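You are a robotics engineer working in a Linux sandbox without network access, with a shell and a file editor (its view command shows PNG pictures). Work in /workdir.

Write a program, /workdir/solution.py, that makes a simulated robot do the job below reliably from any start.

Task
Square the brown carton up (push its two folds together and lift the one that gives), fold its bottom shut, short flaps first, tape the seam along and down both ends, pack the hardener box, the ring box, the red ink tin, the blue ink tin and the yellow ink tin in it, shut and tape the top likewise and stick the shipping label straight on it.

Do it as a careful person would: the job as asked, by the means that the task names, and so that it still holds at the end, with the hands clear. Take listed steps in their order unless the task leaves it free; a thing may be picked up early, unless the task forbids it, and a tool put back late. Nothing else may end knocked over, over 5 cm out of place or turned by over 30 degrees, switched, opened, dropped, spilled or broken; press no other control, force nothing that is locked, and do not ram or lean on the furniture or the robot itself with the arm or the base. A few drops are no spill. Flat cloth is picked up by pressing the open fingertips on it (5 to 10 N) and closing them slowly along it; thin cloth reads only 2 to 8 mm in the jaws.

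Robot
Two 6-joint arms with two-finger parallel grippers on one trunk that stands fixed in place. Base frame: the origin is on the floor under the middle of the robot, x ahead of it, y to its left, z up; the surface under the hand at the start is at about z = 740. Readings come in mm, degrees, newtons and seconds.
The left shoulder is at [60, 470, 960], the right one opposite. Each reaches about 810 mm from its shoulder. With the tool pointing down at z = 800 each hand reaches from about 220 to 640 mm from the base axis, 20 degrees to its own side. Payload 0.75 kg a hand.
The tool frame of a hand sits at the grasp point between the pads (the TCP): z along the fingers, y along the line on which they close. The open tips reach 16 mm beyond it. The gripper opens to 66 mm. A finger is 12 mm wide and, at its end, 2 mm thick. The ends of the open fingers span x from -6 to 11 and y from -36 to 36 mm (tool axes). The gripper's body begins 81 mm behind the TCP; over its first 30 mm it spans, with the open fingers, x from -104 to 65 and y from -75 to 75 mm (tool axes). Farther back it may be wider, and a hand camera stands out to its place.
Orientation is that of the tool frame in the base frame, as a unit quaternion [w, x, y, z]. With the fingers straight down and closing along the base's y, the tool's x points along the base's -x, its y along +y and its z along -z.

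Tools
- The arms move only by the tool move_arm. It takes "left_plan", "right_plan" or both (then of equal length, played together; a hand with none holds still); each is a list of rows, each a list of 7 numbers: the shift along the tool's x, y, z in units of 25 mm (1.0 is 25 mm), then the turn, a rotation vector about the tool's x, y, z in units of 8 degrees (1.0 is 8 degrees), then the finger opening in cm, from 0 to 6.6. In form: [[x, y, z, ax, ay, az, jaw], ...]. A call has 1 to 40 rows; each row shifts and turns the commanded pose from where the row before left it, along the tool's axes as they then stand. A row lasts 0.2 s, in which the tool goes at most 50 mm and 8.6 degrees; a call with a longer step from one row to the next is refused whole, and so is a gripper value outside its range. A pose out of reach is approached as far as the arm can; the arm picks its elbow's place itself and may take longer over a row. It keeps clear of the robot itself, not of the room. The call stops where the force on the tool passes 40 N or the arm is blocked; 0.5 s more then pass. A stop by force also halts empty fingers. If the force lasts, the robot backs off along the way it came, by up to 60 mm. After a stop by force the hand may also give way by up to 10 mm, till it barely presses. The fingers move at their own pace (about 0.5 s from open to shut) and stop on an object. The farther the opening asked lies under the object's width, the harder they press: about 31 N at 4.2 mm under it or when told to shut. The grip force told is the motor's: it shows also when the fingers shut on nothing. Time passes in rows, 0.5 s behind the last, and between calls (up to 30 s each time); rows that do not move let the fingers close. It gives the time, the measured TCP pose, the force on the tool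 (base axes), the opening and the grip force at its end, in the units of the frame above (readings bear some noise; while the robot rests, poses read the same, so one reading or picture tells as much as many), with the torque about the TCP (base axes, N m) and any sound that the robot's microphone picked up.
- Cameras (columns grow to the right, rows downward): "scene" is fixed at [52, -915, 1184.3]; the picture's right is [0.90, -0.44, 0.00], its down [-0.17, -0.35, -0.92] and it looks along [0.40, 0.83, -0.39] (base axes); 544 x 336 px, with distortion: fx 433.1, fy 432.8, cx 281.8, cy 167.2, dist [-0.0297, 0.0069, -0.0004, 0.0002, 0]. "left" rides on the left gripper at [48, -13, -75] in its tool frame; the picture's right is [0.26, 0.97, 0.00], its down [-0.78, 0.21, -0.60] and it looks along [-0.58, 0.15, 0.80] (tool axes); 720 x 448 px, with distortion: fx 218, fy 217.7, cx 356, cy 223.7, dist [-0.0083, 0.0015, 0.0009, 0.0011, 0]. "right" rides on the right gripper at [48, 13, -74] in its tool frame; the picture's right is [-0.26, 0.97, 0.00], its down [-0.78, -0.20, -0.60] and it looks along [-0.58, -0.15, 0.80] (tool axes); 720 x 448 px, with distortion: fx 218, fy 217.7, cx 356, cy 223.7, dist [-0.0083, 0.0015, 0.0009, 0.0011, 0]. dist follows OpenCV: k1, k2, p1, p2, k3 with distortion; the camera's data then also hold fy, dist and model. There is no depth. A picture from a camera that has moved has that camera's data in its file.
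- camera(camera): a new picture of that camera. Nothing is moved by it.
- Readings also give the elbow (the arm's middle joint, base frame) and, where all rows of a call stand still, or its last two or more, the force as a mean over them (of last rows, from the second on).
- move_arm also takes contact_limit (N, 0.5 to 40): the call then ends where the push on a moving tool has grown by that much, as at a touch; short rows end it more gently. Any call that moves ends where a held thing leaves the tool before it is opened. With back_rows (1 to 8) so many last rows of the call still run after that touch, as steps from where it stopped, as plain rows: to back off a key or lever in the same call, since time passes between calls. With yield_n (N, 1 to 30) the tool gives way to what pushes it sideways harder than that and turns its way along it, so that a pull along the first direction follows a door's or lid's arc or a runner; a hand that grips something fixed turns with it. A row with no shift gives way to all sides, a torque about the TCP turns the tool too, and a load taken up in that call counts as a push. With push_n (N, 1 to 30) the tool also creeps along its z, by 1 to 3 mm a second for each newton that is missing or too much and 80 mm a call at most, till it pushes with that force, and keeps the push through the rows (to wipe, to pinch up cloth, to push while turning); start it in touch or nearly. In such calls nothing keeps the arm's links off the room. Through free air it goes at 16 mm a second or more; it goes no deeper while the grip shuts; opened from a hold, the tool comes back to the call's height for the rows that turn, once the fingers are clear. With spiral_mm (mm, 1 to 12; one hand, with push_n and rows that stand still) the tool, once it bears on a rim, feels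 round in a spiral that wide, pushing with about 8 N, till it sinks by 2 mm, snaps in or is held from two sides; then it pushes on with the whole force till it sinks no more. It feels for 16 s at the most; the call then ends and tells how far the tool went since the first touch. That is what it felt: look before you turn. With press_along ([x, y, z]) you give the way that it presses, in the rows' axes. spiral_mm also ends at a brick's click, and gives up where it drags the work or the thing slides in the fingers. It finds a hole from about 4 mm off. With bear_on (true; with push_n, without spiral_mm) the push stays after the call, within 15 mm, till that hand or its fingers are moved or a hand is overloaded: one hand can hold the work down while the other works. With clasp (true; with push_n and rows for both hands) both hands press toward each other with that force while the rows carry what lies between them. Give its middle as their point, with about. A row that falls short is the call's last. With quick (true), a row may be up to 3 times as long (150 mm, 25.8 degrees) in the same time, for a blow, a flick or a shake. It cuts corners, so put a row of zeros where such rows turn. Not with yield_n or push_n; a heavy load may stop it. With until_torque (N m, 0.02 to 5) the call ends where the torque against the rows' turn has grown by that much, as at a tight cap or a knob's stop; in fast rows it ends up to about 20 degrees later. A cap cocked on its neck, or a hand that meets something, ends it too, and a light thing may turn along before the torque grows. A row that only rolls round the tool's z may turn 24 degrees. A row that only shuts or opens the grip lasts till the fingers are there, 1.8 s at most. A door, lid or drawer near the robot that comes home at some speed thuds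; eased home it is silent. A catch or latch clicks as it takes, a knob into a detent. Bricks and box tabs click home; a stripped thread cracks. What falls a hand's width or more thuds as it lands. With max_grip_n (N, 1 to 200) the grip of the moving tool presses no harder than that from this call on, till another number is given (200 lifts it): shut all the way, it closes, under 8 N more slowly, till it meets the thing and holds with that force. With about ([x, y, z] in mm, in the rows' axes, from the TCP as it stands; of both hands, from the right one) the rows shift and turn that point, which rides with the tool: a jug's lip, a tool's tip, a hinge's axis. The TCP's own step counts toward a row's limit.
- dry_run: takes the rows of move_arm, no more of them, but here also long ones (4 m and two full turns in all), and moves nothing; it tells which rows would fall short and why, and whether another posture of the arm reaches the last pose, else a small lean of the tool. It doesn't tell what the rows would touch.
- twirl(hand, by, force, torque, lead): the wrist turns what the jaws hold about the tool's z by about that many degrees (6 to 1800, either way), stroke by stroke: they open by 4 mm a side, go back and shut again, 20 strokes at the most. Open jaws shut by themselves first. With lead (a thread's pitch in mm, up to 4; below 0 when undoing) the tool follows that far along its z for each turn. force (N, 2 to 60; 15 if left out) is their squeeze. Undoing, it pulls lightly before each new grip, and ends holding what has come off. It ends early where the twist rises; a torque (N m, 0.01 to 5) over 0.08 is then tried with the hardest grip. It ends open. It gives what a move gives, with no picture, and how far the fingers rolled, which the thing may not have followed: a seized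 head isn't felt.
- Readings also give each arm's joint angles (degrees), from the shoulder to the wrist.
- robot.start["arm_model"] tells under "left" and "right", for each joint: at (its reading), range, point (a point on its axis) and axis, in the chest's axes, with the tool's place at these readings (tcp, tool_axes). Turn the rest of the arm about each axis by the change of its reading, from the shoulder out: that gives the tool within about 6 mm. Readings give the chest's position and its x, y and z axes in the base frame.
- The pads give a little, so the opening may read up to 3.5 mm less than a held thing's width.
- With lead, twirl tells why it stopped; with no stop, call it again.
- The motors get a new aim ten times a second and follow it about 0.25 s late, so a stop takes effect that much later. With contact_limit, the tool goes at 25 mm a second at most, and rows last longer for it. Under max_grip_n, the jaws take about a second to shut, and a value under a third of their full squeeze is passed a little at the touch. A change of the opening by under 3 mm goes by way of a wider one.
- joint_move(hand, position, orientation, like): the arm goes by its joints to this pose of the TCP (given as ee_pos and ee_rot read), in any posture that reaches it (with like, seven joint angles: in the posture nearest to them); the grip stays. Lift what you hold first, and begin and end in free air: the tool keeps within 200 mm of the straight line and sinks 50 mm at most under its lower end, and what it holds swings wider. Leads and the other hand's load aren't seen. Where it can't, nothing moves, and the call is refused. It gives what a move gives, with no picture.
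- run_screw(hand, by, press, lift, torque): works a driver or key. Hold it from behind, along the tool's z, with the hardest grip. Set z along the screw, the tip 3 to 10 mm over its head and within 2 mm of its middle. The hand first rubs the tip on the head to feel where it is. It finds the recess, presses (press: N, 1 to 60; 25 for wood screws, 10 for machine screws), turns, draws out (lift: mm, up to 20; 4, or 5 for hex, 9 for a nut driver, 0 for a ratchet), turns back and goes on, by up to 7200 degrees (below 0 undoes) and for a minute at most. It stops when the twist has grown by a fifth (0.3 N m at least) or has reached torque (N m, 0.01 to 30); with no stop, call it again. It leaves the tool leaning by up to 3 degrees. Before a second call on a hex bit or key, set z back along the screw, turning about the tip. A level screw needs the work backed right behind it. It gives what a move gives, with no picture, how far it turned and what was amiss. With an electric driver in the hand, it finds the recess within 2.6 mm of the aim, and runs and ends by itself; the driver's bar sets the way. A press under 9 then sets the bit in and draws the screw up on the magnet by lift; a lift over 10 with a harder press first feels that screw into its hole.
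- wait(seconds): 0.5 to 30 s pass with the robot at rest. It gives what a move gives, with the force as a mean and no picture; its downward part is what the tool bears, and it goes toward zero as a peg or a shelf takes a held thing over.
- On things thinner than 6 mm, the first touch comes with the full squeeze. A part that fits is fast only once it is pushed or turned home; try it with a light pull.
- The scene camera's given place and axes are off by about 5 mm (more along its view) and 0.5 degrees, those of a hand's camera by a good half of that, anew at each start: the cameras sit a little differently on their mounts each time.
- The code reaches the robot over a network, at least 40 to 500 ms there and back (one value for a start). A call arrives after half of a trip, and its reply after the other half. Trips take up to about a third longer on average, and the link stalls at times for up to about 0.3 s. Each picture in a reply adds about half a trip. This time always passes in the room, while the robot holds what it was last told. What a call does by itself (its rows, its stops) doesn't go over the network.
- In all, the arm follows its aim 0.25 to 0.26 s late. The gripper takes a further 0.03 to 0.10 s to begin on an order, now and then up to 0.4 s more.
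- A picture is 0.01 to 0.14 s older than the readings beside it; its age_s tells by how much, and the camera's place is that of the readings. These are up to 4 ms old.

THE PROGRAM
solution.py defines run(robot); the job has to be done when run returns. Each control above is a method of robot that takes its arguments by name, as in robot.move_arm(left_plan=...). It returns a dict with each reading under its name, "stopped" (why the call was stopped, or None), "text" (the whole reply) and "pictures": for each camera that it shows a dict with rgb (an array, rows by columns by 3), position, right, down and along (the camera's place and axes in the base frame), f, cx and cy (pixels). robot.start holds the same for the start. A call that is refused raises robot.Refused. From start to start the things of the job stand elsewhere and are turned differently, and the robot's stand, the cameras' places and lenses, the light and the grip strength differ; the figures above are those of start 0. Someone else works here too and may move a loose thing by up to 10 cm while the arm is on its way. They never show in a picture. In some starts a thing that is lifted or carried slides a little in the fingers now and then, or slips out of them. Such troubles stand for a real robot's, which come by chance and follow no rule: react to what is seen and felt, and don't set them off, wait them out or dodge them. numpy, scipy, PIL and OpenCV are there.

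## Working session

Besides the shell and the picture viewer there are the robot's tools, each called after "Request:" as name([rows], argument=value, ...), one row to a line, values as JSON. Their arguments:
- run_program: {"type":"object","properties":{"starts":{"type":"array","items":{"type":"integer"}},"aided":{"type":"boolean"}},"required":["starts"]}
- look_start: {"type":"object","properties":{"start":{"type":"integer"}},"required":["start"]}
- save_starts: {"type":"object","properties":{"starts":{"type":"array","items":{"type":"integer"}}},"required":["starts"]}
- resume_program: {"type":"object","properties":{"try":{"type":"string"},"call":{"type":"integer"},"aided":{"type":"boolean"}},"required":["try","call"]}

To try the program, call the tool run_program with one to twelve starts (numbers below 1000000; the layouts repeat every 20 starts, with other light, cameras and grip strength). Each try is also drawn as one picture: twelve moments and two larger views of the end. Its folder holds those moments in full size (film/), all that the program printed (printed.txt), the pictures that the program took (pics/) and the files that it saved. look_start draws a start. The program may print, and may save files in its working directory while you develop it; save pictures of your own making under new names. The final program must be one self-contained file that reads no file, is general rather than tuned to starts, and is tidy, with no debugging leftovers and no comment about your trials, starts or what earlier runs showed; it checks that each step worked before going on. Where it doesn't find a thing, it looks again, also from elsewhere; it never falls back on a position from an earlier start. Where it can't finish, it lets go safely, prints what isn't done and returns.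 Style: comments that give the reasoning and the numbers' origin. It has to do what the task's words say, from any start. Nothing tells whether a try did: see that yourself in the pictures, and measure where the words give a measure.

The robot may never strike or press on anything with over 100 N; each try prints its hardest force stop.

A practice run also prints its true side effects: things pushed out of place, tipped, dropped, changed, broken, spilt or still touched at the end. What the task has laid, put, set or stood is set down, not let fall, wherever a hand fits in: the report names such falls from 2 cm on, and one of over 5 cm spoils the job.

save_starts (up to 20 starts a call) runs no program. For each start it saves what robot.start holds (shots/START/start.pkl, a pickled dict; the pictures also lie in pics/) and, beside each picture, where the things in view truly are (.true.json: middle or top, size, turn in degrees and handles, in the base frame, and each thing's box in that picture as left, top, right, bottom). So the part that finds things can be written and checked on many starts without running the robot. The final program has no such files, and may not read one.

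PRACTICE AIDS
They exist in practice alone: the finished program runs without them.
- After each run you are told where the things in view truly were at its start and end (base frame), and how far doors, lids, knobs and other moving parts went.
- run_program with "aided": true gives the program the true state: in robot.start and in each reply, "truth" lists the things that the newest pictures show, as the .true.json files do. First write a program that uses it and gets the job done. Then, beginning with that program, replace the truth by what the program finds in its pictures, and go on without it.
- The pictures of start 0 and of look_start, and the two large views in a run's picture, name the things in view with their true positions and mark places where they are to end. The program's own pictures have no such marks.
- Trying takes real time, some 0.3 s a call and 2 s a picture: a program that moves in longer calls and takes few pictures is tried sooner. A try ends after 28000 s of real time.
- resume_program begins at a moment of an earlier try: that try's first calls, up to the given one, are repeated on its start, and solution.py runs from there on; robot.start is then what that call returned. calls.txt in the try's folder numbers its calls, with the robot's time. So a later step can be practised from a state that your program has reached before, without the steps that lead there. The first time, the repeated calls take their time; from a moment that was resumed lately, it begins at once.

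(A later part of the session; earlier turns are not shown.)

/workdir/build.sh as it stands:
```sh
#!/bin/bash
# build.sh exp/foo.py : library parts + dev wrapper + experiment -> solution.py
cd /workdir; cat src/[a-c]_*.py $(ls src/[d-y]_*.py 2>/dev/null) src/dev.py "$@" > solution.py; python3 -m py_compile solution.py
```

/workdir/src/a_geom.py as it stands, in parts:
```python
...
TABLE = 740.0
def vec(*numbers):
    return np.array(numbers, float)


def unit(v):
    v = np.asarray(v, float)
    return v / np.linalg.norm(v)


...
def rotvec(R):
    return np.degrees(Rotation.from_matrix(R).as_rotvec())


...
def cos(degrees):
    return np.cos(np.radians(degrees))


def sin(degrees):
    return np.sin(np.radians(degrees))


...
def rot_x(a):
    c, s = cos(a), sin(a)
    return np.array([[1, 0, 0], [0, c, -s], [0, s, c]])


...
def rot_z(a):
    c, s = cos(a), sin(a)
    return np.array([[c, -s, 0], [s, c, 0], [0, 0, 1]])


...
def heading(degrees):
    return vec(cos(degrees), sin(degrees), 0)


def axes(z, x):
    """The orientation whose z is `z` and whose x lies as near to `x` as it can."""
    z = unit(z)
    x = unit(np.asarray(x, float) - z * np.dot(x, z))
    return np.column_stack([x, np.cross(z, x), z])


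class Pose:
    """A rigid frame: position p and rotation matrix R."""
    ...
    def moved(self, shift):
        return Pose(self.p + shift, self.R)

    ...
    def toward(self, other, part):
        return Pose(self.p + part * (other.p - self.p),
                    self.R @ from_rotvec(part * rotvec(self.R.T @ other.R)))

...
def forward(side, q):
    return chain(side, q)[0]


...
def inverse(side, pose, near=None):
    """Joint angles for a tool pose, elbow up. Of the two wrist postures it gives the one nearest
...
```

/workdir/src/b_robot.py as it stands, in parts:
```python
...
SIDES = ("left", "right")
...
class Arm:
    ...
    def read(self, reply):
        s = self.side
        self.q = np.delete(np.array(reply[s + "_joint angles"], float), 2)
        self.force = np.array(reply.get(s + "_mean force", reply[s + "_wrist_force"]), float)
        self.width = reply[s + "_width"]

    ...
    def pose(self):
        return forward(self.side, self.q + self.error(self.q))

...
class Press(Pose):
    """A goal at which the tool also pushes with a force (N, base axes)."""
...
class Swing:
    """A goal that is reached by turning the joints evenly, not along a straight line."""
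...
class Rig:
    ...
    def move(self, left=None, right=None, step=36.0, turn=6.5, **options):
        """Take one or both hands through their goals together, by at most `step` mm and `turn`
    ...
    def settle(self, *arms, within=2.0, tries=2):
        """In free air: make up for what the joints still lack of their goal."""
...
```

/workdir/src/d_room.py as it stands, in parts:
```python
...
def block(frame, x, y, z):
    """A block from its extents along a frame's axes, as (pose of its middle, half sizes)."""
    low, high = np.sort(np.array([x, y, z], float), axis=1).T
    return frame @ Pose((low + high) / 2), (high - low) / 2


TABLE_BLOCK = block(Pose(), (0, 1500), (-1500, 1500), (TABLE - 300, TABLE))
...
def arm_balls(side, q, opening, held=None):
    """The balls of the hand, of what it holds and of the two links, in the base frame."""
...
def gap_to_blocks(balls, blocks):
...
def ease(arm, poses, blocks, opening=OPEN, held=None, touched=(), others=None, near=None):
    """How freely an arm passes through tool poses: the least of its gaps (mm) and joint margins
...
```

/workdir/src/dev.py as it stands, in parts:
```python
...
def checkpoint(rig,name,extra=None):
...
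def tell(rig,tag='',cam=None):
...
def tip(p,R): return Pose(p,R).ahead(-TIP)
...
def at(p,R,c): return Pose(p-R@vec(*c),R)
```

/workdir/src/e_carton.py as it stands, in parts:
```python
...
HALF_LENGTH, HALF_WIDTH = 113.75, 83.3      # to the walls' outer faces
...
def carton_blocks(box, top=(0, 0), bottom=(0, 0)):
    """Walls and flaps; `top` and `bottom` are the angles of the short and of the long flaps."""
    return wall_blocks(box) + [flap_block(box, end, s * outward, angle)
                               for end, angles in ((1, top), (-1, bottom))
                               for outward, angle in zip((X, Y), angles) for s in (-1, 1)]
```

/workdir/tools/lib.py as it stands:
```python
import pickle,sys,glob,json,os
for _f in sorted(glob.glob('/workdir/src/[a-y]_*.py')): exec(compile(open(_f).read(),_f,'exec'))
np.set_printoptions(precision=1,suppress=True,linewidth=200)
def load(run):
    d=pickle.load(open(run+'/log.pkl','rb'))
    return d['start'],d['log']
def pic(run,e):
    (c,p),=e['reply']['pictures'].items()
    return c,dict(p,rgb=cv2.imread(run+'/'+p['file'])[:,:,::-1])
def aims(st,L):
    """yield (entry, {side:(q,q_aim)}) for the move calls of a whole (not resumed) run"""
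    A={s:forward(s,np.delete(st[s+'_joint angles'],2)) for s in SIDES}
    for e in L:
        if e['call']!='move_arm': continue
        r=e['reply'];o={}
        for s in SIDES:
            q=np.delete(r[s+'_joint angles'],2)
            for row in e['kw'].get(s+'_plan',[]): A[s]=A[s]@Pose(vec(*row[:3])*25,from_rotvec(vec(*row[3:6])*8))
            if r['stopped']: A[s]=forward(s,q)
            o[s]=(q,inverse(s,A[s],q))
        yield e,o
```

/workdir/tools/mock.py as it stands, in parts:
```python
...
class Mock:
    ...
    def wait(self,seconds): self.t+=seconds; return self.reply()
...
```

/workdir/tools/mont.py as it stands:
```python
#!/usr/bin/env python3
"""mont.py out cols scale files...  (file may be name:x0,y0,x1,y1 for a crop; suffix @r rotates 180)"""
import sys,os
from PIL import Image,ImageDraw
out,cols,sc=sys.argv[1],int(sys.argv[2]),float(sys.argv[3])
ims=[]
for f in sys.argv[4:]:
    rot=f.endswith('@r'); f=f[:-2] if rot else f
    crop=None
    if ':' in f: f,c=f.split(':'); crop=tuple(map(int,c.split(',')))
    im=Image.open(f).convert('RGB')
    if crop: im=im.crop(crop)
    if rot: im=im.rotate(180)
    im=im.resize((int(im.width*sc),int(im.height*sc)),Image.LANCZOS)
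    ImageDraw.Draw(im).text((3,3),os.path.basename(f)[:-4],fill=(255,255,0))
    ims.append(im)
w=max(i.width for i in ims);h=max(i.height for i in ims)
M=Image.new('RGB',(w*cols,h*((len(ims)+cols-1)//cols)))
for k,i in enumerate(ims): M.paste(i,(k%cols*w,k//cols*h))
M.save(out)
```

View /workdir/start0/pics/000_scene.png

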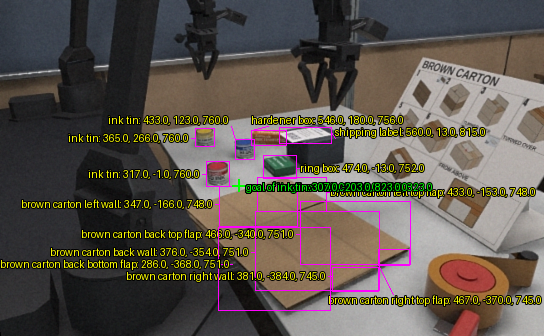

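```bash
cd /workdir && ls runs/023_start4 runs/024_start4 runs/003_start0 runs/004_start0; cat runs/024_start4/printed.txt; cat runs/023_start4/printed.txt; tools/mont.py tmp/m.png 3 1.0 runs/020_start4/c073_scene.png runs/023_start4/c08*_scene.png runs/024_start4/c09[0-4]_scene.png
```

```text
runs/003_start0:
calls.txt
film
film.png
pics
printed.txt
solution.py

runs/004_start0:
c004_right.png
c007_right.png
c010_right.png
c013_right.png
c016_right.png
c019_right.png
c022_right.png
c025_right.png
c028_right.png
c030_right.png
c032_right.png
c034_right.png
c036_right.png
c038_right.png
c040_right.png
c042_right.png
c044_right.png
c046_right.png
c048_right.png
calls.txt
film
film.png
log.pkl
pics
printed.txt
solution.py

runs/023_start4:
c081_left.png
c082_right.png
c083_scene.png
c086_left.png
c087_right.png
c088_scene.png
calls.txt
ck_clasp.pkl
ck_stood.pkl
film
film.png
log.pkl
pics
printed.txt
solution.py

runs/024_start4:
c086_scene.png
c088_scene.png
c090_scene.png
c092_scene.png
c094_scene.png
c096_scene.png
c098_scene.png
c100_scene.png
calls.txt
film
film.png
log.pkl
pics
printed.txt
solution.py
[86] 10 0: L err[ 0.7 -1.  -1.9] F[ 2.  7. -3.] w66 R err[ 1.4 -0.5  3.1] F[  2. -10.  -1.] w66 | C[384, -263, 742] y-88 t0 W 90/90 B -0 1 1? -0 T 0 -0 0? 0?
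    walls [381.0, -151.0, 824.0] [387.0, -375.0, 824.0] [ 382.8 -152.3  831.4] [ 387.4 -371.2  826.4]
[88] 20 0: L err[-0.7 -1.4 -2.5] F[ 2.  8. -3.] w66 R err[ 1.4 -0.4  3.4] F[  1. -11.  -1.] w66 | C[384, -262, 742] y-88 t0 W 90/90 B -0 1 1? -0 T 0 -0 0? 0?
    walls [381.0, -151.0, 824.0] [387.0, -375.0, 824.0] [ 381.4 -152.7  840.7] [ 387.5 -371.1  826.7]
[90] 30 0: L err[-1.1 -1.1 -3.2] F[ 1.  8. -4.] w66 R err[ 1.7 -0.6  3.4] F[  1. -11.  -1.] w66 | C[383, -262, 742] y-88 t0 W 89/89 B -0 1 1? -0 T 0 -0 0? 0?
    walls [379.0, -151.0, 824.0] [387.0, -375.0, 824.0] [ 381.  -152.3  850.1] [ 387.7 -371.3  826.7]
[92] 30 15: L err[-1.8 -1.9 -1.5] F[ 0.  8. -3.] w66 R err[ 1.5 -0.9  0.9] F[  2. -11.  -5.] w66 | C[383, -262, 743] y-88 t1 W 88/88 B -0 1 1? -0 T 0 -0 0? 0?
    walls [378.0, -152.0, 824.0] [387.0, -375.0, 827.0] [ 380.2 -153.2  851.8] [ 387.7 -371.7  839.2]
[94] 30 30: L err[-6.1 -4.5 -0.1] F[ 1.  4. -2.] w66 R err[-1.7  3.8  0.5] F[ 1. -5. -4.] w66 | C[382, -249, 777] y-84 t18 W 63/63 B -0 1 1 -0 T 0 -0 0? 0?
    walls [371.0, -155.0, 823.0] [394.0, -366.0, 892.0] [ 375.9 -155.9  853.3] [ 384.1 -366.8  853.7]
[96] 30 40: L err[-25.4 -16.1   3.4] F[ 0.  2. -3.] w66 R err[-8.4 14.2 -0.8] F[ 2. -4. -4.] w66 | C[371, -246, 786] y-83 t23 W 55/55 B -0 1 1 -0 T 0 -0 0? 0?
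    walls [359.0, -159.0, 823.0] [384.0, -363.0, 910.0] [ 356.  -167.7  856.9] [ 376.7 -356.3  862.4]
[98] 30 30: L err[-18.1 -12.    2.7] F[-0.  1. -2.] w66 R err[-2.5  8.8  0. ] F[-2. -0.  1.] w66 | C[382, -239, 773] y-79 t17 W 59/59 B -0 1 1 -0 T 0 -0 0? 0?
    walls [366.0, -153.0, 821.0] [405.0, -364.0, 884.0] [ 363.5 -163.5  856.2] [ 382.9 -361.8  853.2]
[100] 30 30: L err[-4.4 -4.4  3. ] F[-1.  0. -2.] w66 R err[ 1.5  0.2 -0.5] F[-1.  0.  4.] w66 | C[396, -236, 759] y-79 t9 W 67/67 B -0 1 1? -0 T 0 -0 0? 0?
    walls [378.0, -146.0, 822.0] [421.0, -363.0, 856.0] [ 377.6 -155.8  856.4] [ 387.5 -370.5  852.7]
[ 384.  -261.   823.3] [[ 0.  0.  1.]
 [-1.  0.  0.]
 [ 0. -1.  0.]]
left 12.375800288496023 52 0.4 [ 66.   51.6  65.6 -39.8  19.3  -2.2]
right 6.676028440431665 45 0.7 [-17.7  30.5 148.2 -69.  -71.4 -68.4]
[83] clasp: L err[ 0.8 -0.8  3.3] F[-1. 15.  0.] w66 R err[ 0.8 -0.   3.1] F[ -1. -11.  -0.] w66 | C[384, -263, 742] y-88 t0 W 90/90 B -0 1 1 -0 T 0 -0 0 0
CHECKPOINT clasp call 84 t=103.6
[88] lift: L err[-1.  -1.1 -4.1] F[ 1.  8. -3.] w66 R err[0.3 1.3 1.9] F[  2. -10.  -3.] w66 | C[383, -262, 754] y-89 t6 W 83/83 B -0 1 1 -0 T 0 -0 0 0
CHECKPOINT stood call 89 t=106.9
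```

View /workdir/tmp/m.png

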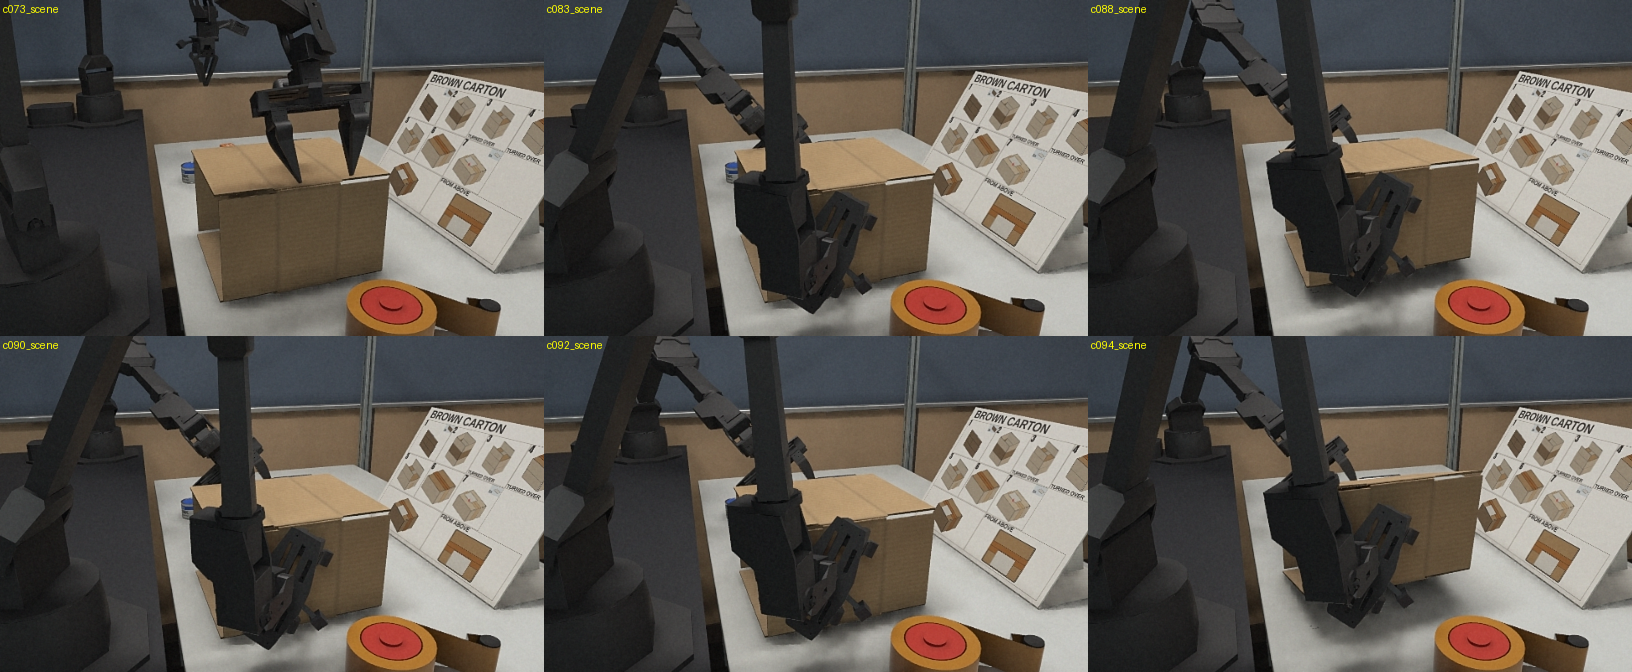

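```bash
cd /workdir && cat >> src/dev.py <<'EOF'
def true_box(rig):
    T=rig.robot.truth; c=lambda n: vec(*T['brown carton'+n]['centre'])
    x=unit(c(' right wall')-c(' left wall')); mid=(c(' right wall')+c(' left wall'))/2
    y=mid-c(' back wall')
    return Pose(mid,axes(np.cross(x,y),x))
EOF
cat > exp/e18.py <<'EOF'

RESUME='023_start4/ck_clasp.pkl'
def main(rig,st):
    L,R=rig.left,rig.right
    PL,PR,fl,fr=L.goal,R.goal,L.push,R.push
    rig.move(left=PL,right=PR); rig.move(left=PL.moved(Y*25),step=8)
    for name,z,x,c,w in (('b35',-Y*cos(35)-Z*sin(35),-Z,(-6,0,16),66),('b20',-Y*cos(20)-Z*sin(20),-Z,(-6,0,16),66),
                         ('b45',-Y*cos(45)-Z*sin(45),-Z,(-6,0,16),66),('b55',-Y*cos(55)-Z*sin(55),-Z,(-6,0,16),66),
                         ('side45',-Y*cos(45)-Z*sin(45),-X,(0,0,16),0),('side62',-Y*cos(62)-Z*sin(62),-X,(0,0,16),0)):
        Rl=axes(z,x); L.jaw=w; p=vec(382,-151,825)
        try:
            rig.move(left=Swing(at(p+Y*25,Rl,c),L.q)); rig.move(left=at(p,Rl,c),right=PR,step=6)
            rig.move(left=Press(at(p,Rl,c),-8*Y),right=Press(PR,8*Y)); tell(rig,name,'scene')
            T=rig.robot.truth; print('    walls',T['brown carton left wall']['centre'],T['brown carton right wall']['centre'],L.pose@vec(*c))
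            rig.move(left=Press(at(p+Z*14,Rl,c),-8*Y),step=3); tell(rig,'  lift','scene')
            T=rig.robot.truth; print('    walls',T['brown carton left wall']['centre'],T['brown carton right wall']['centre'],L.pose@vec(*c))
            rig.move(left=Press(at(p,Rl,c),-8*Y),step=3); rig.move(left=at(p,Rl,c),right=PR); rig.move(left=at(p+Y*25,Rl,c),step=8)
        except Trouble as e: print(name,e)
EOF
./build.sh exp/e18.py && tools/mock.py
```

```text
    walls [381.0, -151.0, 824.0] [387.0, -375.0, 824.0] [ 359.  -166.5  837. ]
    walls [381.0, -151.0, 824.0] [387.0, -375.0, 824.0] [ 359.  -166.5  861.9]
    walls [381.0, -151.0, 824.0] [387.0, -375.0, 824.0] [ 360.3 -166.2  837.5]
    walls [381.0, -151.0, 824.0] [387.0, -375.0, 824.0] [ 359.  -164.4  858.2]
    walls [381.0, -151.0, 824.0] [387.0, -375.0, 824.0] [ 359.1 -166.5  836.6]
    walls [381.0, -151.0, 824.0] [387.0, -375.0, 824.0] [ 360.1 -168.   865. ]
    walls [381.0, -151.0, 824.0] [387.0, -375.0, 824.0] [ 358.5 -166.4  836.4]
    walls [381.0, -151.0, 824.0] [387.0, -375.0, 824.0] [ 359.4 -168.   864.7]
    walls [381.0, -151.0, 824.0] [387.0, -375.0, 824.0] [ 358.9 -166.4  836.5]
    walls [381.0, -151.0, 824.0] [387.0, -375.0, 824.0] [ 359.9 -168.   864.8]
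side62 the left arm does not reach [ 377. -142.  837.] ([  59.   74.   10. -168.  -70. -125.])
mock: robot time 68 s, cpu 0.2 s
```

Request:
resume_program(try="023_start4", call=84, aided=true)

```text
start 4: the program ran to its end; ended at 167 s after 49 calls; force stops 0; side effects: sp carton right is still touched; picture: runs/026_start4/film.png
truly, at the start (base frame, mm): brown carton middle [380.0, -120.0, 742.0], turned -90.0 degrees; hardener box middle [410.0, 270.0, 756.0], turned -79.0 degrees; brown carton inside top [335.0, -120.0, 823.0], turned -90.0 degrees; ring box middle [417.0, 52.0, 752.0], turned -160.0 degrees; ink tin middle [311.0, 64.0, 760.0], turned -128.0 degrees; ink tin middle [278.0, 140.0, 760.0], turned -2.0 degrees; ink tin middle [495.0, 233.0, 760.0], turned 157.0 degrees; shipping label middle [520.0, 110.0, 815.0], turned -90.0 degrees; brown carton left bottom flap middle [293.0, -90.0, 748.0], turned to 0.0 degrees (shut 90.0, open 0.0); brown carton left wall middle [380.0, -90.0, 748.0], turned to 2.0 degrees (shut 90.0, open 0.0); brown carton front bottom flap middle [289.0, -120.0, 742.0], turned to 0.0 degrees (shut 90.0, open 0.0); brown carton left top flap middle [467.0, -90.0, 748.0], turned to 0.0 degrees (shut 90.0, open 0.0); brown carton back bottom flap middle [289.0, -280.0, 751.0], turned to 0.0 degrees (shut 90.0, open 0.0); brown carton front top flap middle [471.0, -120.0, 742.0], turned to 0.0 degrees (shut 90.0, open 0.0); brown carton back wall middle [380.0, -280.0, 751.0], turned to 178.0 degrees (shut 90.0, open 0.0); brown carton right bottom flap middle [293.0, -310.0, 745.0], turned to -0.0 degrees (shut 90.0, open 0.0)
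truly, at the end (base frame, mm): brown carton middle [381.0, -263.0, 742.0], turned -89.0 degrees; ink tin middle [278.0, 140.0, 760.0], turned -2.0 degrees; brown carton right wall middle [384.0, -375.0, 824.0], turned to 89.9 degrees (shut 90.0, open 0.0); brown carton left wall middle [378.0, -151.0, 824.0], turned to 89.9 degrees (shut 90.0, open 0.0); brown carton right bottom flap middle [296.0, -377.0, 823.0], turned to 0.5 degrees (shut 90.0, open 0.0); brown carton left top flap middle [465.0, -149.0, 824.0], turned to 0.0 degrees (shut 90.0, open 0.0); brown carton right top flap middle [471.0, -373.0, 823.0], turned to -0.0 degrees (shut 90.0, open 0.0); brown carton left bottom flap middle [290.0, -153.0, 824.0], turned to -0.4 degrees (shut 90.0, open 0.0); brown carton back wall middle [381.0, -263.0, 905.0], turned to 90.1 degrees (shut 90.0, open 0.0); red tape gun middle [409.0, -526.0, 769.0], turned 10.0 degrees; brown carton back bottom flap middle [289.0, -265.0, 906.0], turned to -0.2 degrees (shut 90.0, open 0.0); brown carton front bottom flap middle [289.0, -265.0, 742.0], turned to 0.7 degrees (shut 90.0, open 0.0); brown carton back top flap middle [472.0, -261.0, 905.0], turned to 0.0 degrees (shut 90.0, open 0.0); brown carton front top flap middle [472.0, -261.0, 742.0], turned to 0.1 degrees (shut 90.0, open 0.0); label feeder middle [546.0, 110.0, 777.0], turned -90.0 degrees; carton leaflet middle [779.0, -220.0, 873.0], turned -90.0 degrees
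truly, parts that move: brown carton left bottom flap turns from 90 (shut) to 0 (open) degrees: 0 at the start, -0.4 to 0 on the way, -0.4 at the end; brown carton left wall turns from 90 (shut) to 0 (open) degrees: 2 at the start, 2 to 91.3 on the way, 89.9 at the end; brown carton front bottom flap turns from 90 (shut) to 0 (open) degrees: 0 at the start, 0 to 0.8 on the way, 0.7 at the end; brown carton left top flap turns from 90 (shut) to 0 (open) degrees: 0 at the start, 0 to 0 on the way, 0 at the end; brown carton back bottom flap turns from 90 (shut) to 0 (open) degrees: 0 at the start, -0.2 to 0 on the way, -0.2 at the end; brown carton front top flap turns from 90 (shut) to 0 (open) degrees: 0 at the start, 0 to 0.1 on the way, 0.1 at the end; brown carton back wall turns from 90 (shut) to 0 (open) degrees: 178 at the start, 88.7 to 178 on the way, 90.1 at the end; brown carton right bottom flap turns from 90 (shut) to 0 (open) degrees: -0 at the start, -0 to 0.6 on the way, 0.5 at the end
[90] b35: L err[-0.3 -0.9  2.9] F[-4. 13.  2.] w66 R err[ 0.3 -0.8  2.9] F[ 0. -9.  0.] w66 | C[379, -263, 742] y-88 t0 W 90/90 B -0 1 1 -0 T 0 -0 0 0
    walls [374.0, -152.0, 824.0] [383.0, -376.0, 824.0] [ 381.7 -151.9  827.9]
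[92]   lift: L err[-2.1  0.4 -6.4] F[ 3.  4. -4.] w66 R err[0.2 0.2 3. ] F[ 0. -8. -1.] w66 | C[378, -262, 744] y-87 t1 W 91/91 B -0 1 1 -0 T 0 -0 0 0
    walls [373.0, -151.0, 828.0] [383.0, -375.0, 824.0] [ 379.8 -150.5  832.4]
[99] b20: L err[ 3.8 -0.6  4.8] F[-1. 11.  1.] w66 R err[-0.  -0.5  3.6] F[ 0. -8. -1.] w66 | C[381, -264, 742] y-89 t0 W 90/90 B -0 0 1 -0 T 0 -0 0 0
    walls [380.0, -152.0, 824.0] [382.0, -375.0, 824.0] [ 386.  -151.7  829.8]
[101]   lift: L err[ 1.9  1.5 -6. ] F[ 5.  2. -4.] w66 R err[-0.6  0.8  3.6] F[-0. -7. -1.] w66 | C[380, -262, 744] y-89 t1 W 91/91 B -0 0 1 -0 T 0 -0 0 0
    walls [378.0, -150.0, 827.0] [382.0, -374.0, 824.0] [ 384.1 -149.5  832.8]
[108] b45: L err[-2.4 -0.7  1.3] F[-4. 12.  2.] w66 R err[-0.5  1.1  3.6] F[ -0. -10.  -2.] w66 | C[382, -263, 742] y-90 t0 W 91/91 B -0 0 1 -0 T 0 -0 0 0
    walls [382.0, -150.0, 824.0] [383.0, -374.0, 824.0] [ 379.5 -151.7  826.2]
[110]   lift: L err[-4.6 -0.6 -6.6] F[-0.  7. -3.] w66 R err[-0.1  1.3  3.6] F[ 0. -8. -1.] w66 | C[383, -263, 742] y-90 t0 W 91/91 B -0 0 1 -0 T 0 -0 0 0
    walls [383.0, -150.0, 824.0] [383.0, -373.0, 824.0] [ 377.2 -151.5  832.1]
[117] b55: L err[-2.6 -1.7  1.8] F[-6. 17.  1.] w66 R err[-0.6  1.2  3.8] F[ 2. -7. -1.] w66 | C[382, -263, 742] y-90 t0 W 91/91 B -0 0 1 -0 T 0 -0 0 0
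    walls [382.0, -150.0, 824.0] [382.0, -373.0, 824.0] [ 379.2 -152.6  826.7]
[119]   lift: L err[-2.6 -1.7 -3.9] F[ 6. -2. -2.] w66 R err[-0.1  0.8  3.8] F[ 0. -8. -0.] w66 | C[383, -263, 742] y-90 t0 W 91/91 B -0 0 1 -0 T 0 -0 0 0
    walls [382.0, -150.0, 824.0] [383.0, -374.0, 824.0] [ 379.3 -152.6  835. ]
[127] side45: L err[0.5 0.7 0.7] F[-5. 15.  2.] w0 R err[ 0.6 -0.5  4. ] F[-0. -8. -1.] w66 | C[382, -263, 742] y-89 t0 W 90/90 B -0 0 1 -0 T 0 -0 0 0
    walls [381.0, -151.0, 824.0] [384.0, -375.0, 824.0] [ 382.4 -150.2  825.6]
[129]   lift: L err[-2.6  0.2 -7.4] F[ 4.  3. -3.] w0 R err[ 0.6 -0.6  3.7] F[  0. -10.   0.] w66 | C[381, -263, 745] y-88 t2 W 91/91 B -0 0 1 -0 T 0 -0 0 0
    walls [378.0, -152.0, 830.0] [384.0, -375.0, 824.0] [ 379.1 -150.6  831.4]
side62 the left arm does not reach [ 377. -142.  837.] ([  59.   74.   10. -168.  -70. -125.])
```

```bash
cd /workdir
cat > exp/e19.py <<'EOF'

RESUME='020_start4/ck_free.pkl'
ITEMS=[block(Pose([546,110,740]),(-60,60),(-60,60),(0,76)),block(Pose([409,-526,740],rot_z(10)),(-154,154),(-63,63),(0,58)),block(Pose([350,150,740]),(-120,120),(-135,150),(0,40))]
def roll(rig,B0,B1,F=8):
    path=[B0,B0.moved(Z*25)]
    for t in np.linspace(0,1,7)[1:-1]:
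        b=B0.toward(B1,t); b.p[2]=TABLE+18+abs(b.R[2,1])*HALF_WIDTH+abs(b.R[2,2])*130.5; path.append(b)
    path+=[B1.moved(Z*18),B1]
    grips={}
    for arm,s in ((rig.left,-1),(rig.right,1)):
        c=[]
        for beta in (10,18,25,33):
            for t in (0.3,0.4,0.5,0.6,0.7):
                up=B0.toward(B1,t).R[2]
                g=at(s*(HALF_LENGTH-2)*X+15*B0.R[2],axes(-s*X*cos(beta)-up*sin(beta),-up),(-6,0,16))
                e,q=min(ease(arm,[b@g for b in path],ITEMS),ease(arm,[B0@g],[],touched=carton_blocks(B0)),key=lambda a:a[0])
                c.append((e,beta,t,g,q))
        print([(round(a[0]),a[1],a[2]) for a in c])
        e,beta,t,g,q=max(c,key=lambda a:a[0]); print(arm.side,e,beta,t,q); grips[arm.side]=(g,q,s)
    def both(b,F=0,back=0): return {k:Press((b@g).moved(b.R[:,0]*s*back),-s*F*b.R[:,0]) for k,(g,q,s) in grips.items()}
    rig.move(**{k:Swing(p.moved(Z*110),grips[k][1]) for k,p in both(B0,0,35).items()})
    rig.move(**both(B0,0,15)); rig.settle(rig.left,rig.right)
    rig.move(**both(B0,0),step=5); rig.move(**both(B0,F),step=5); tell(rig,'clasp','scene'); rig.move(**both(path[1],F),step=10); tell(rig,'lift','scene')
    rig.move(**{k:[both(b,F)[k] for b in path[2:5]] for k in SIDES},step=15,turn=4); tell(rig,'mid','scene')
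    rig.move(**{k:[both(b,F)[k] for b in path[5:-1]] for k in SIDES},step=15,turn=4); tell(rig,'over','scene'); b=true_box(rig); print(b.p,path[-2].p,rotvec(b.R@B1.R.T))
    rig.move(**both(B1,F),step=4); tell(rig,'down','scene')
    rig.move(**both(B1,0)); rig.move(**both(B1,0,22),step=4); tell(rig,'free','scene left right'); b=true_box(rig); print(b.p,B1.p,rotvec(b.R@B1.R.T))
def main(rig,st):
    L,R=rig.left,rig.right
    B0=true_box(rig); B0=Pose([*B0.p[:2],TABLE+HALF_WIDTH],rot_z(-89)@rot_x(-90)); print(B0.p,B0.R)
    B1=Pose([380,-190,TABLE+130.5],rot_z(-80)@rot_x(180))
    roll(rig,B0,B1)
    checkpoint(rig,'stood')
EOF
./build.sh exp/e19.py && tools/mock.py
```

```text
[ 384.  -261.   823.3] [[ 0.  0.  1.]
 [-1.  0.  0.]
 [ 0. -1.  0.]]
[(7, 10, 0.3), (7, 10, 0.4), (7, 10, 0.5), (7, 10, 0.6), (6, 10, 0.7), (11, 18, 0.3), (11, 18, 0.4), (11, 18, 0.5), (11, 18, 0.6), (10, 18, 0.7), (14, 25, 0.3), (14, 25, 0.4), (14, 25, 0.5), (10, 25, 0.6), (12, 25, 0.7), (12, 33, 0.3), (10, 33, 0.4), (11, 33, 0.5), (12, 33, 0.6), (10, 33, 0.7)]
left 14.06034603807504 25 0.4 [ 57.7  51.1  79.1 -38.8 -24.1  -8.1]
[(-15, 10, 0.3), (-14, 10, 0.4), (-16, 10, 0.5), (-17, 10, 0.6), (-18, 10, 0.7), (-2, 18, 0.3), (-2, 18, 0.4), (-6, 18, 0.5), (-14, 18, 0.6), (-15, 18, 0.7), (-2, 25, 0.3), (2, 25, 0.4), (3, 25, 0.5), (-6, 25, 0.6), (-10, 25, 0.7), (-5, 33, 0.3), (0, 33, 0.4), (4, 33, 0.5), (4, 33, 0.6), (-3, 33, 0.7)]
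right 4.245666988464123 33 0.5 [-19.6  25.6 138.3 -93.1 -67.6 -32.4]
[ 384. -261.  824.] [ 380.  -190.   888.5] [  8.7 -89.7  -7. ]
[ 384. -261.  824.] [ 380.  -190.   870.5] [  8.7 -89.7  -7. ]
CHECKPOINT stood call 86 t=24.8
mock: robot time 25 s, cpu 0.3 s
```

Request:
resume_program(try="020_start4", call=74, aided=true)

```text
start 4: the program ran to its end; ended at 116 s after 21 calls; force stops 0; side effects: none; picture: runs/027_start4/film.png
truly, at the start (base frame, mm): brown carton middle [380.0, -120.0, 742.0], turned -90.0 degrees; hardener box middle [410.0, 270.0, 756.0], turned -79.0 degrees; brown carton inside top [335.0, -120.0, 823.0], turned -90.0 degrees; ring box middle [417.0, 52.0, 752.0], turned -160.0 degrees; ink tin middle [311.0, 64.0, 760.0], turned -128.0 degrees; ink tin middle [278.0, 140.0, 760.0], turned -2.0 degrees; ink tin middle [495.0, 233.0, 760.0], turned 157.0 degrees; shipping label middle [520.0, 110.0, 815.0], turned -90.0 degrees; brown carton left bottom flap middle [293.0, -90.0, 748.0], turned to 0.0 degrees (shut 90.0, open 0.0); brown carton left wall middle [380.0, -90.0, 748.0], turned to 2.0 degrees (shut 90.0, open 0.0); brown carton front bottom flap middle [289.0, -120.0, 742.0], turned to 0.0 degrees (shut 90.0, open 0.0); brown carton left top flap middle [467.0, -90.0, 748.0], turned to 0.0 degrees (shut 90.0, open 0.0); brown carton back bottom flap middle [289.0, -280.0, 751.0], turned to 0.0 degrees (shut 90.0, open 0.0); brown carton front top flap middle [471.0, -120.0, 742.0], turned to 0.0 degrees (shut 90.0, open 0.0); brown carton back wall middle [380.0, -280.0, 751.0], turned to 178.0 degrees (shut 90.0, open 0.0); brown carton right bottom flap middle [293.0, -310.0, 745.0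], turned to -0.0 degrees (shut 90.0, open 0.0)
truly, at the end (base frame, mm): brown carton middle [293.0, -205.0, 871.0], turned -75.0 degrees; ink tin middle [278.0, 140.0, 760.0], turned -2.0 degrees; brown carton right wall middle [403.0, -301.0, 871.0], turned to 83.4 degrees (shut 90.0, open 0.0); brown carton left wall middle [345.0, -85.0, 871.0], turned to 83.4 degrees (shut 90.0, open 0.0); brown carton right bottom flap middle [402.0, -300.0, 959.0], turned to 0.6 degrees (shut 90.0, open 0.0); brown carton left bottom flap middle [345.0, -84.0, 959.0], turned to -0.4 degrees (shut 90.0, open 0.0); brown carton right top flap middle [402.0, -301.0, 784.0], turned to -0.2 degrees (shut 90.0, open 0.0); brown carton left top flap middle [345.0, -85.0, 784.0], turned to 0.0 degrees (shut 90.0, open 0.0); brown carton back wall middle [454.0, -180.0, 871.0], turned to 96.6 degrees (shut 90.0, open 0.0); brown carton back bottom flap middle [455.0, -180.0, 963.0], turned to -0.2 degrees (shut 90.0, open 0.0); brown carton back top flap middle [454.0, -180.0, 780.0], turned to 0.5 degrees (shut 90.0, open 0.0); brown carton front bottom flap middle [293.0, -205.0, 963.0], turned to 0.8 degrees (shut 90.0, open 0.0); brown carton front top flap middle [294.0, -205.0, 780.0], turned to 2.0 degrees (shut 90.0, open 0.0); red tape gun middle [409.0, -526.0, 769.0], turned 10.0 degrees; carton leaflet middle [779.0, -220.0, 873.0], turned -90.0 degrees
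truly, parts that move: brown carton left bottom flap turns from 90 (shut) to 0 (open) degrees: 0 at the start, -0.4 to 0 on the way, -0.4 at the end; brown carton left wall turns from 90 (shut) to 0 (open) degrees: 2 at the start, 2 to 90.4 on the way, 83.4 at the end; brown carton front bottom flap turns from 90 (shut) to 0 (open) degrees: 0 at the start, 0 to 0.8 on the way, 0.8 at the end; brown carton left top flap turns from 90 (shut) to 0 (open) degrees: 0 at the start, 0 to 0 on the way, 0 at the end; brown carton back bottom flap turns from 90 (shut) to 0 (open) degrees: 0 at the start, -0.2 to 0 on the way, -0.2 at the end; brown carton front top flap turns from 90 (shut) to 0 (open) degrees: 0 at the start, 0 to 2 on the way, 2 at the end; brown carton back wall turns from 90 (shut) to 0 (open) degrees: 178 at the start, 89.6 to 178 on the way, 96.6 at the end; brown carton right bottom flap turns from 90 (shut) to 0 (open) degrees: -0 at the start, -0 to 0.6 on the way, 0.6 at the end
[ 384.  -261.   823.3] [[ 0.  0.  1.]
 [-1.  0.  0.]
 [ 0. -1.  0.]]
[(7, 10, 0.3), (7, 10, 0.4), (7, 10, 0.5), (7, 10, 0.6), (6, 10, 0.7), (11, 18, 0.3), (11, 18, 0.4), (11, 18, 0.5), (11, 18, 0.6), (10, 18, 0.7), (14, 25, 0.3), (14, 25, 0.4), (14, 25, 0.5), (10, 25, 0.6), (12, 25, 0.7), (12, 33, 0.3), (10, 33, 0.4), (11, 33, 0.5), (12, 33, 0.6), (10, 33, 0.7)]
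left 14.06034603807504 25 0.4 [ 57.7  51.1  79.1 -38.8 -24.1  -8.1]
[(-15, 10, 0.3), (-14, 10, 0.4), (-16, 10, 0.5), (-17, 10, 0.6), (-18, 10, 0.7), (-2, 18, 0.3), (-2, 18, 0.4), (-6, 18, 0.5), (-14, 18, 0.6), (-15, 18, 0.7), (-2, 25, 0.3), (2, 25, 0.4), (3, 25, 0.5), (-6, 25, 0.6), (-10, 25, 0.7), (-5, 33, 0.3), (0, 33, 0.4), (4, 33, 0.5), (4, 33, 0.6), (-3, 33, 0.7)]
right 4.245666988464123 33 0.5 [-19.6  25.6 138.3 -93.1 -67.6 -32.4]
[81] clasp: L err[-4.1 -2.8  0.9] F[-1. 12.  2.] w66 R err[-0.7  0.3  1. ] F[ 0. -7. -2.] w66 | C[384, -262, 742] y-88 t0 W 89/89 B -0 1 1? -0 T 0 -0 0? 0?
[83] lift: L err[-5.2 -2.1 -5.5] F[ 4. -1. -5.] w66 R err[-0.7  1.5 -0.9] F[ 2. -8. -4.] w66 | C[384, -261, 762] y-88 t2 W 87/87 B -0 1 1? -0 T 0 -0 0? 0?
[85] mid: L err[-10.4  -3.9  -6.2] F[ 3. -1. -4.] w66 R err[-0.4 -0.6 -1.1] F[-3. -5.  0.] w66 | C[333, -230, 826] y-82 t34 W 83/83 B -0 1 1? -0 T 0 -0 0? 0
[87] over: L err[-7.6 -4.8  5.4] F[-1.  4.  1.] w66 R err[ 2.4 -1.2  0.4] F[-2. -6.  2.] w66 | C[291, -203, 868] y-76 t79 W 83/83 B -0 1 1? -0 T 0 -0 0? 0
[ 370.5 -193.5  883. ] [ 380.  -190.   888.5] [  2.2 -10.5   4.2]
[89] down: L err[-6.7 -3.8  6.7] F[-6.  9.  3.] w66 R err[ 2.2 -0.3  0. ] F[-2. -6.  4.] w66 | C[292, -205, 871] y-75 t90 W 83/83 B -0 1 1? -0 T 0 -0 0? 0
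[94] free: L err[-2.3 -0.8  0. ] F[ 4. -4. -4.] w66 R err[ 2.5 -3.8 -1.5] F[-4.  1.  2.] w66 | C[293, -205, 871] y-75 t90 W 83/83 B -0 1 1 -0 T 0 -0 2 0
[ 374. -193.  871.] [ 380.  -190.   870.5] [ 0. -0.  5.]
CHECKPOINT stood call 95 t=115.9
```

```bash
cd /workdir; tools/mont.py tmp/m.png 2 1.0 runs/027_start4/c085_scene.png runs/027_start4/c092_scene.png runs/027_start4/c093_left.png runs/027_start4/c094_right.png
```

```text
(no output)
```

View /workdir/tmp/m.png

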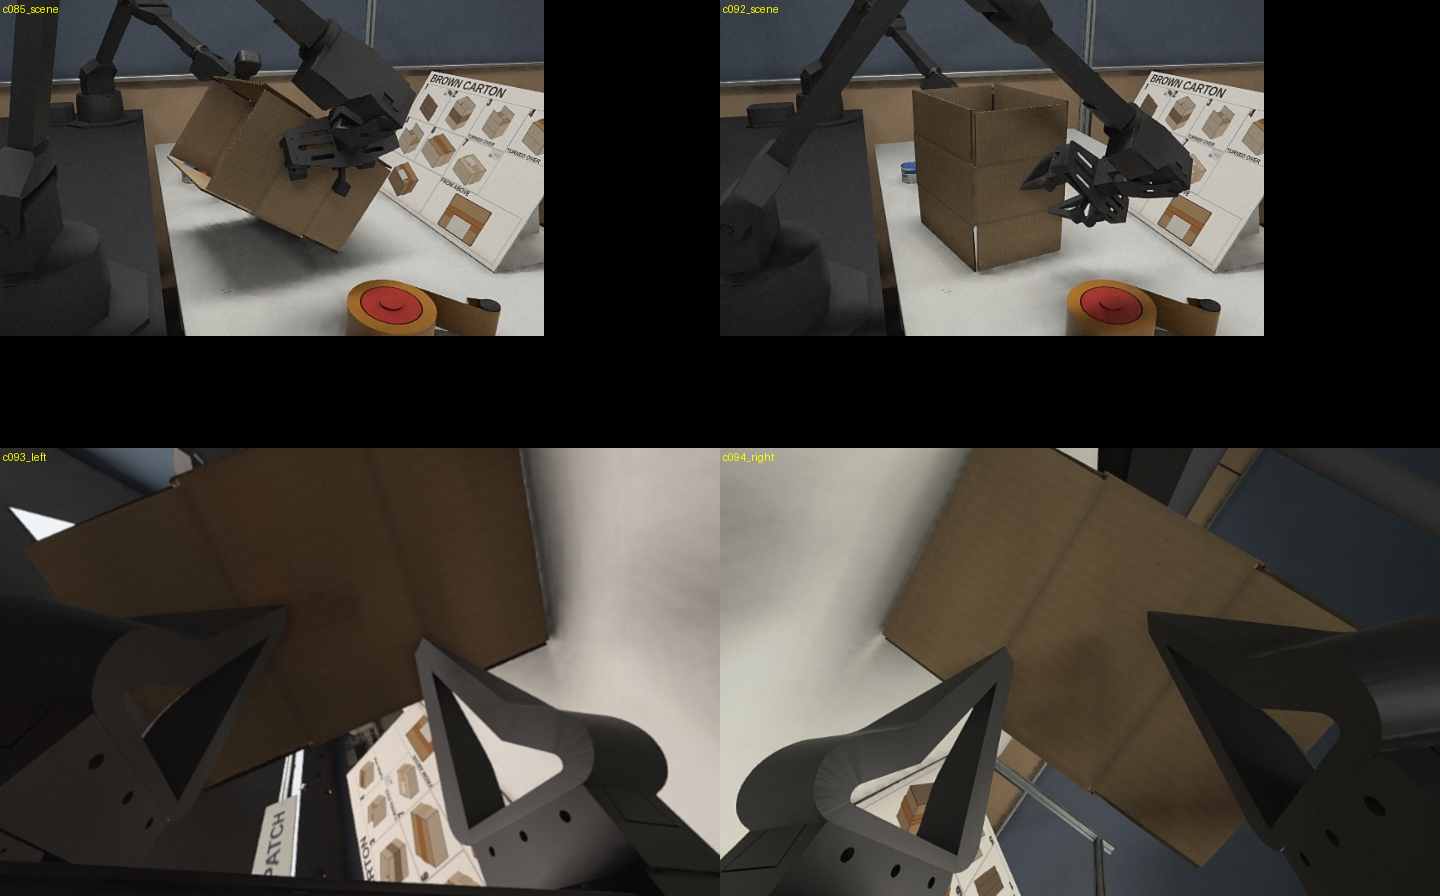

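```bash
cd /workdir && cat > exp/e20.py <<'EOF'

RESUME='027_start4/ck_stood.pkl'
def main(rig,st):
    L,R=rig.left,rig.right
    T=rig.robot.truth
    W={'left':vec(345,-85,917),'right':vec(403,-301,917)}; u=heading(-75); n={'left':-heading(-75-6),'right':heading(-75-6)}
    rig.move(left=L.goal.moved(n['left']*30+Z*120),right=R.goal.moved(n['right']*30+Z*120))
    def goal(k,a,r=60,lean=25):
        o=n[k]; along=Z*cos(a)-o*sin(a); face=o*cos(a)+Z*sin(a)
        return tip(W[k]+along*r+face*4,axes(-Z*cos(lean)-o*sin(lean),-heading(15)))
    rig.move(**{k:Swing(goal(k,-25),rig.arms[k].q) for k in SIDES}); rig.settle(L,R); tell(rig,'ready','scene'); print(L.q,R.q)
    a=-25
    for top in (60,90,115,140):
        rig.move(**{k:[goal(k,b) for b in np.linspace(a,top,6)[1:]] for k in SIDES},step=10); tell(rig,f'to {top}','scene left')
        a=top-70
        rig.move(**{k:[goal(k,b) for b in np.linspace(top,a,4)[1:]] for k in SIDES},step=10); tell(rig,f'  back','scene right')
    rig.robot.wait(seconds=15); tell(rig,'later','scene right')
    checkpoint(rig,'short')
EOF
./build.sh exp/e20.py && tools/mock.py
```

```text
Traceback (most recent call last):
  File "solution.py", line 641, in run
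    try: main(rig,st)
         ~~~~^^^^^^^^
  File "solution.py", line 664, in main
    rig.move(left=L.goal.moved(n['left']*30+Z*120),right=R.goal.moved(n['right']*30+Z*120))
    ~~~~~~~~^^^^^^^^^^^^^^^^^^^^^^^^^^^^^^^^^^^^^^^^^^^^^^^^^^^^^^^^^^^^^^^^^^^^^^^^^^^^^^^
  File "solution.py", line 328, in move
    raise Trouble(f"the {arm.side} arm does not reach {forward(arm.side, worst).p.round()} ({worst.round()})")
sol.Trouble: the right arm does not reach [ 439. -366.  994.] ([  -7.   30.   84. -128. -111.   99.])

mock: robot time 0 s, cpu 0.0 s
```

```bash
cd /workdir && python3 - <<'EOF'
import re
s=open('exp/e20.py').read()
s=s.replace("rig.move(left=L.goal.moved(n['left']*30+Z*120),right=R.goal.moved(n['right']*30+Z*120))","rig.move(left=L.goal.moved(n['left']*30+Z*40),right=R.goal.moved(n['right']*60+Z*20))")
s=s.replace("rig.move(**{k:Swing(goal(k,-25),rig.arms[k].q) for k in SIDES});","rig.move(**{k:Swing(goal(k,-25).moved(n[k]*90+Z*30)) for k in SIDES}); rig.move(**{k:goal(k,-25) for k in SIDES});")
s=s.replace("    T=rig.robot.truth\n","    L.jaw=R.jaw=0\n")
open('exp/e20.py','w').write(s)
EOF
./build.sh exp/e20.py && tools/mock.py
cat > tmp/k.py <<'EOF'
exec(open('/workdir/tools/lib.py').read())
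d=pickle.load(open('/workdir/runs/027_start4/ck_stood.pkl','rb'))
q0=d['arms']['right']['goal_q']; print(q0)
o=heading(-81)
P=forward('right',q0).moved(o*60+Z*20); q1=inverse('right',P,q0)
G=Pose(vec(403,-301,917)+Z*100+o*125,axes(-Z*cos(25)-o*sin(25),-heading(15))); q2=inverse('right',G)
B=Pose([374,-193,870.5],rot_z(-75)@rot_x(180))
for t in np.linspace(0,1,11):
    q=q1+t*(q2-q1); b=arm_balls('right',q,66); print(q,forward('right',q).p,gap_to_blocks(b,carton_blocks(B)),gap_to_blocks(b,[TABLE_BLOCK]))
EOF
python3 tmp/k.py
```

```text
Traceback (most recent call last):
  File "solution.py", line 641, in run
    try: main(rig,st)
         ~~~~^^^^^^^^
  File "solution.py", line 664, in main
    rig.move(left=L.goal.moved(n['left']*30+Z*40),right=R.goal.moved(n['right']*60+Z*20))
    ~~~~~~~~^^^^^^^^^^^^^^^^^^^^^^^^^^^^^^^^^^^^^^^^^^^^^^^^^^^^^^^^^^^^^^^^^^^^^^^^^^^^^
  File "solution.py", line 328, in move
    raise Trouble(f"the {arm.side} arm does not reach {forward(arm.side, worst).p.round()} ({worst.round()})")
sol.Trouble: the right arm does not reach [ 444. -397.  893.] ([ -10.   41.   85. -134. -105.   88.])

mock: robot time 0 s, cpu 0.0 s
[  -3.1   41.1   89.6 -129.3  -97.4   87.8]
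[ -10.1   41.1   84.6 -133.6 -104.7   87.9] [ 445.2 -396.4  892.8] 82.19525673390922 118.17528031924166
[  -9.6   37.5   85.8 -117.9  -85.6   76.8] [ 525.5 -370.4  911. ] 69.72540227426981 147.62286187824657
[  -9.2   33.8   87.  -102.1  -66.5   65.7] [ 604.9 -376.8  948.8] 114.44035244108872 176.92564482698856
[ -8.8  30.2  88.1 -86.3 -47.4  54.5] [ 665.4 -414.9  991.5] 147.01505136647205 208.9663023144683
[ -8.3  26.5  89.3 -70.5 -28.3  43.4] [ 695.7 -472.9 1023.2] 184.25420977636819 237.05884898377417
[ -7.9  22.8  90.5 -54.7  -9.2  32.3] [ 692.8 -531.6 1033.6] 209.07049497076295 253.9036783165834
[ -7.5  19.2  91.6 -38.9   9.9  21.2] [ 661.7 -570.8 1022.4] 214.6712291713987 259.41283614492295
[ -7.   15.5  92.8 -23.2  29.   10.1] [ 611.4 -576.6  999.5] 212.7576087839289 236.33296679893294
[-6.6 11.8 94.  -7.4 48.1 -1.1] [ 551.2 -546.2  981.4] 181.35871633237448 221.56284824300167
[ -6.2   8.2  95.1   8.4  67.2 -12.2] [ 487.3 -489.3  984.2] 147.73107987639273 225.44891576635416
[ -5.8   4.5  96.3  24.2  86.3 -23.3] [ 422.6 -424.5 1017. ] 85.84671853041043 248.50862449455633
```

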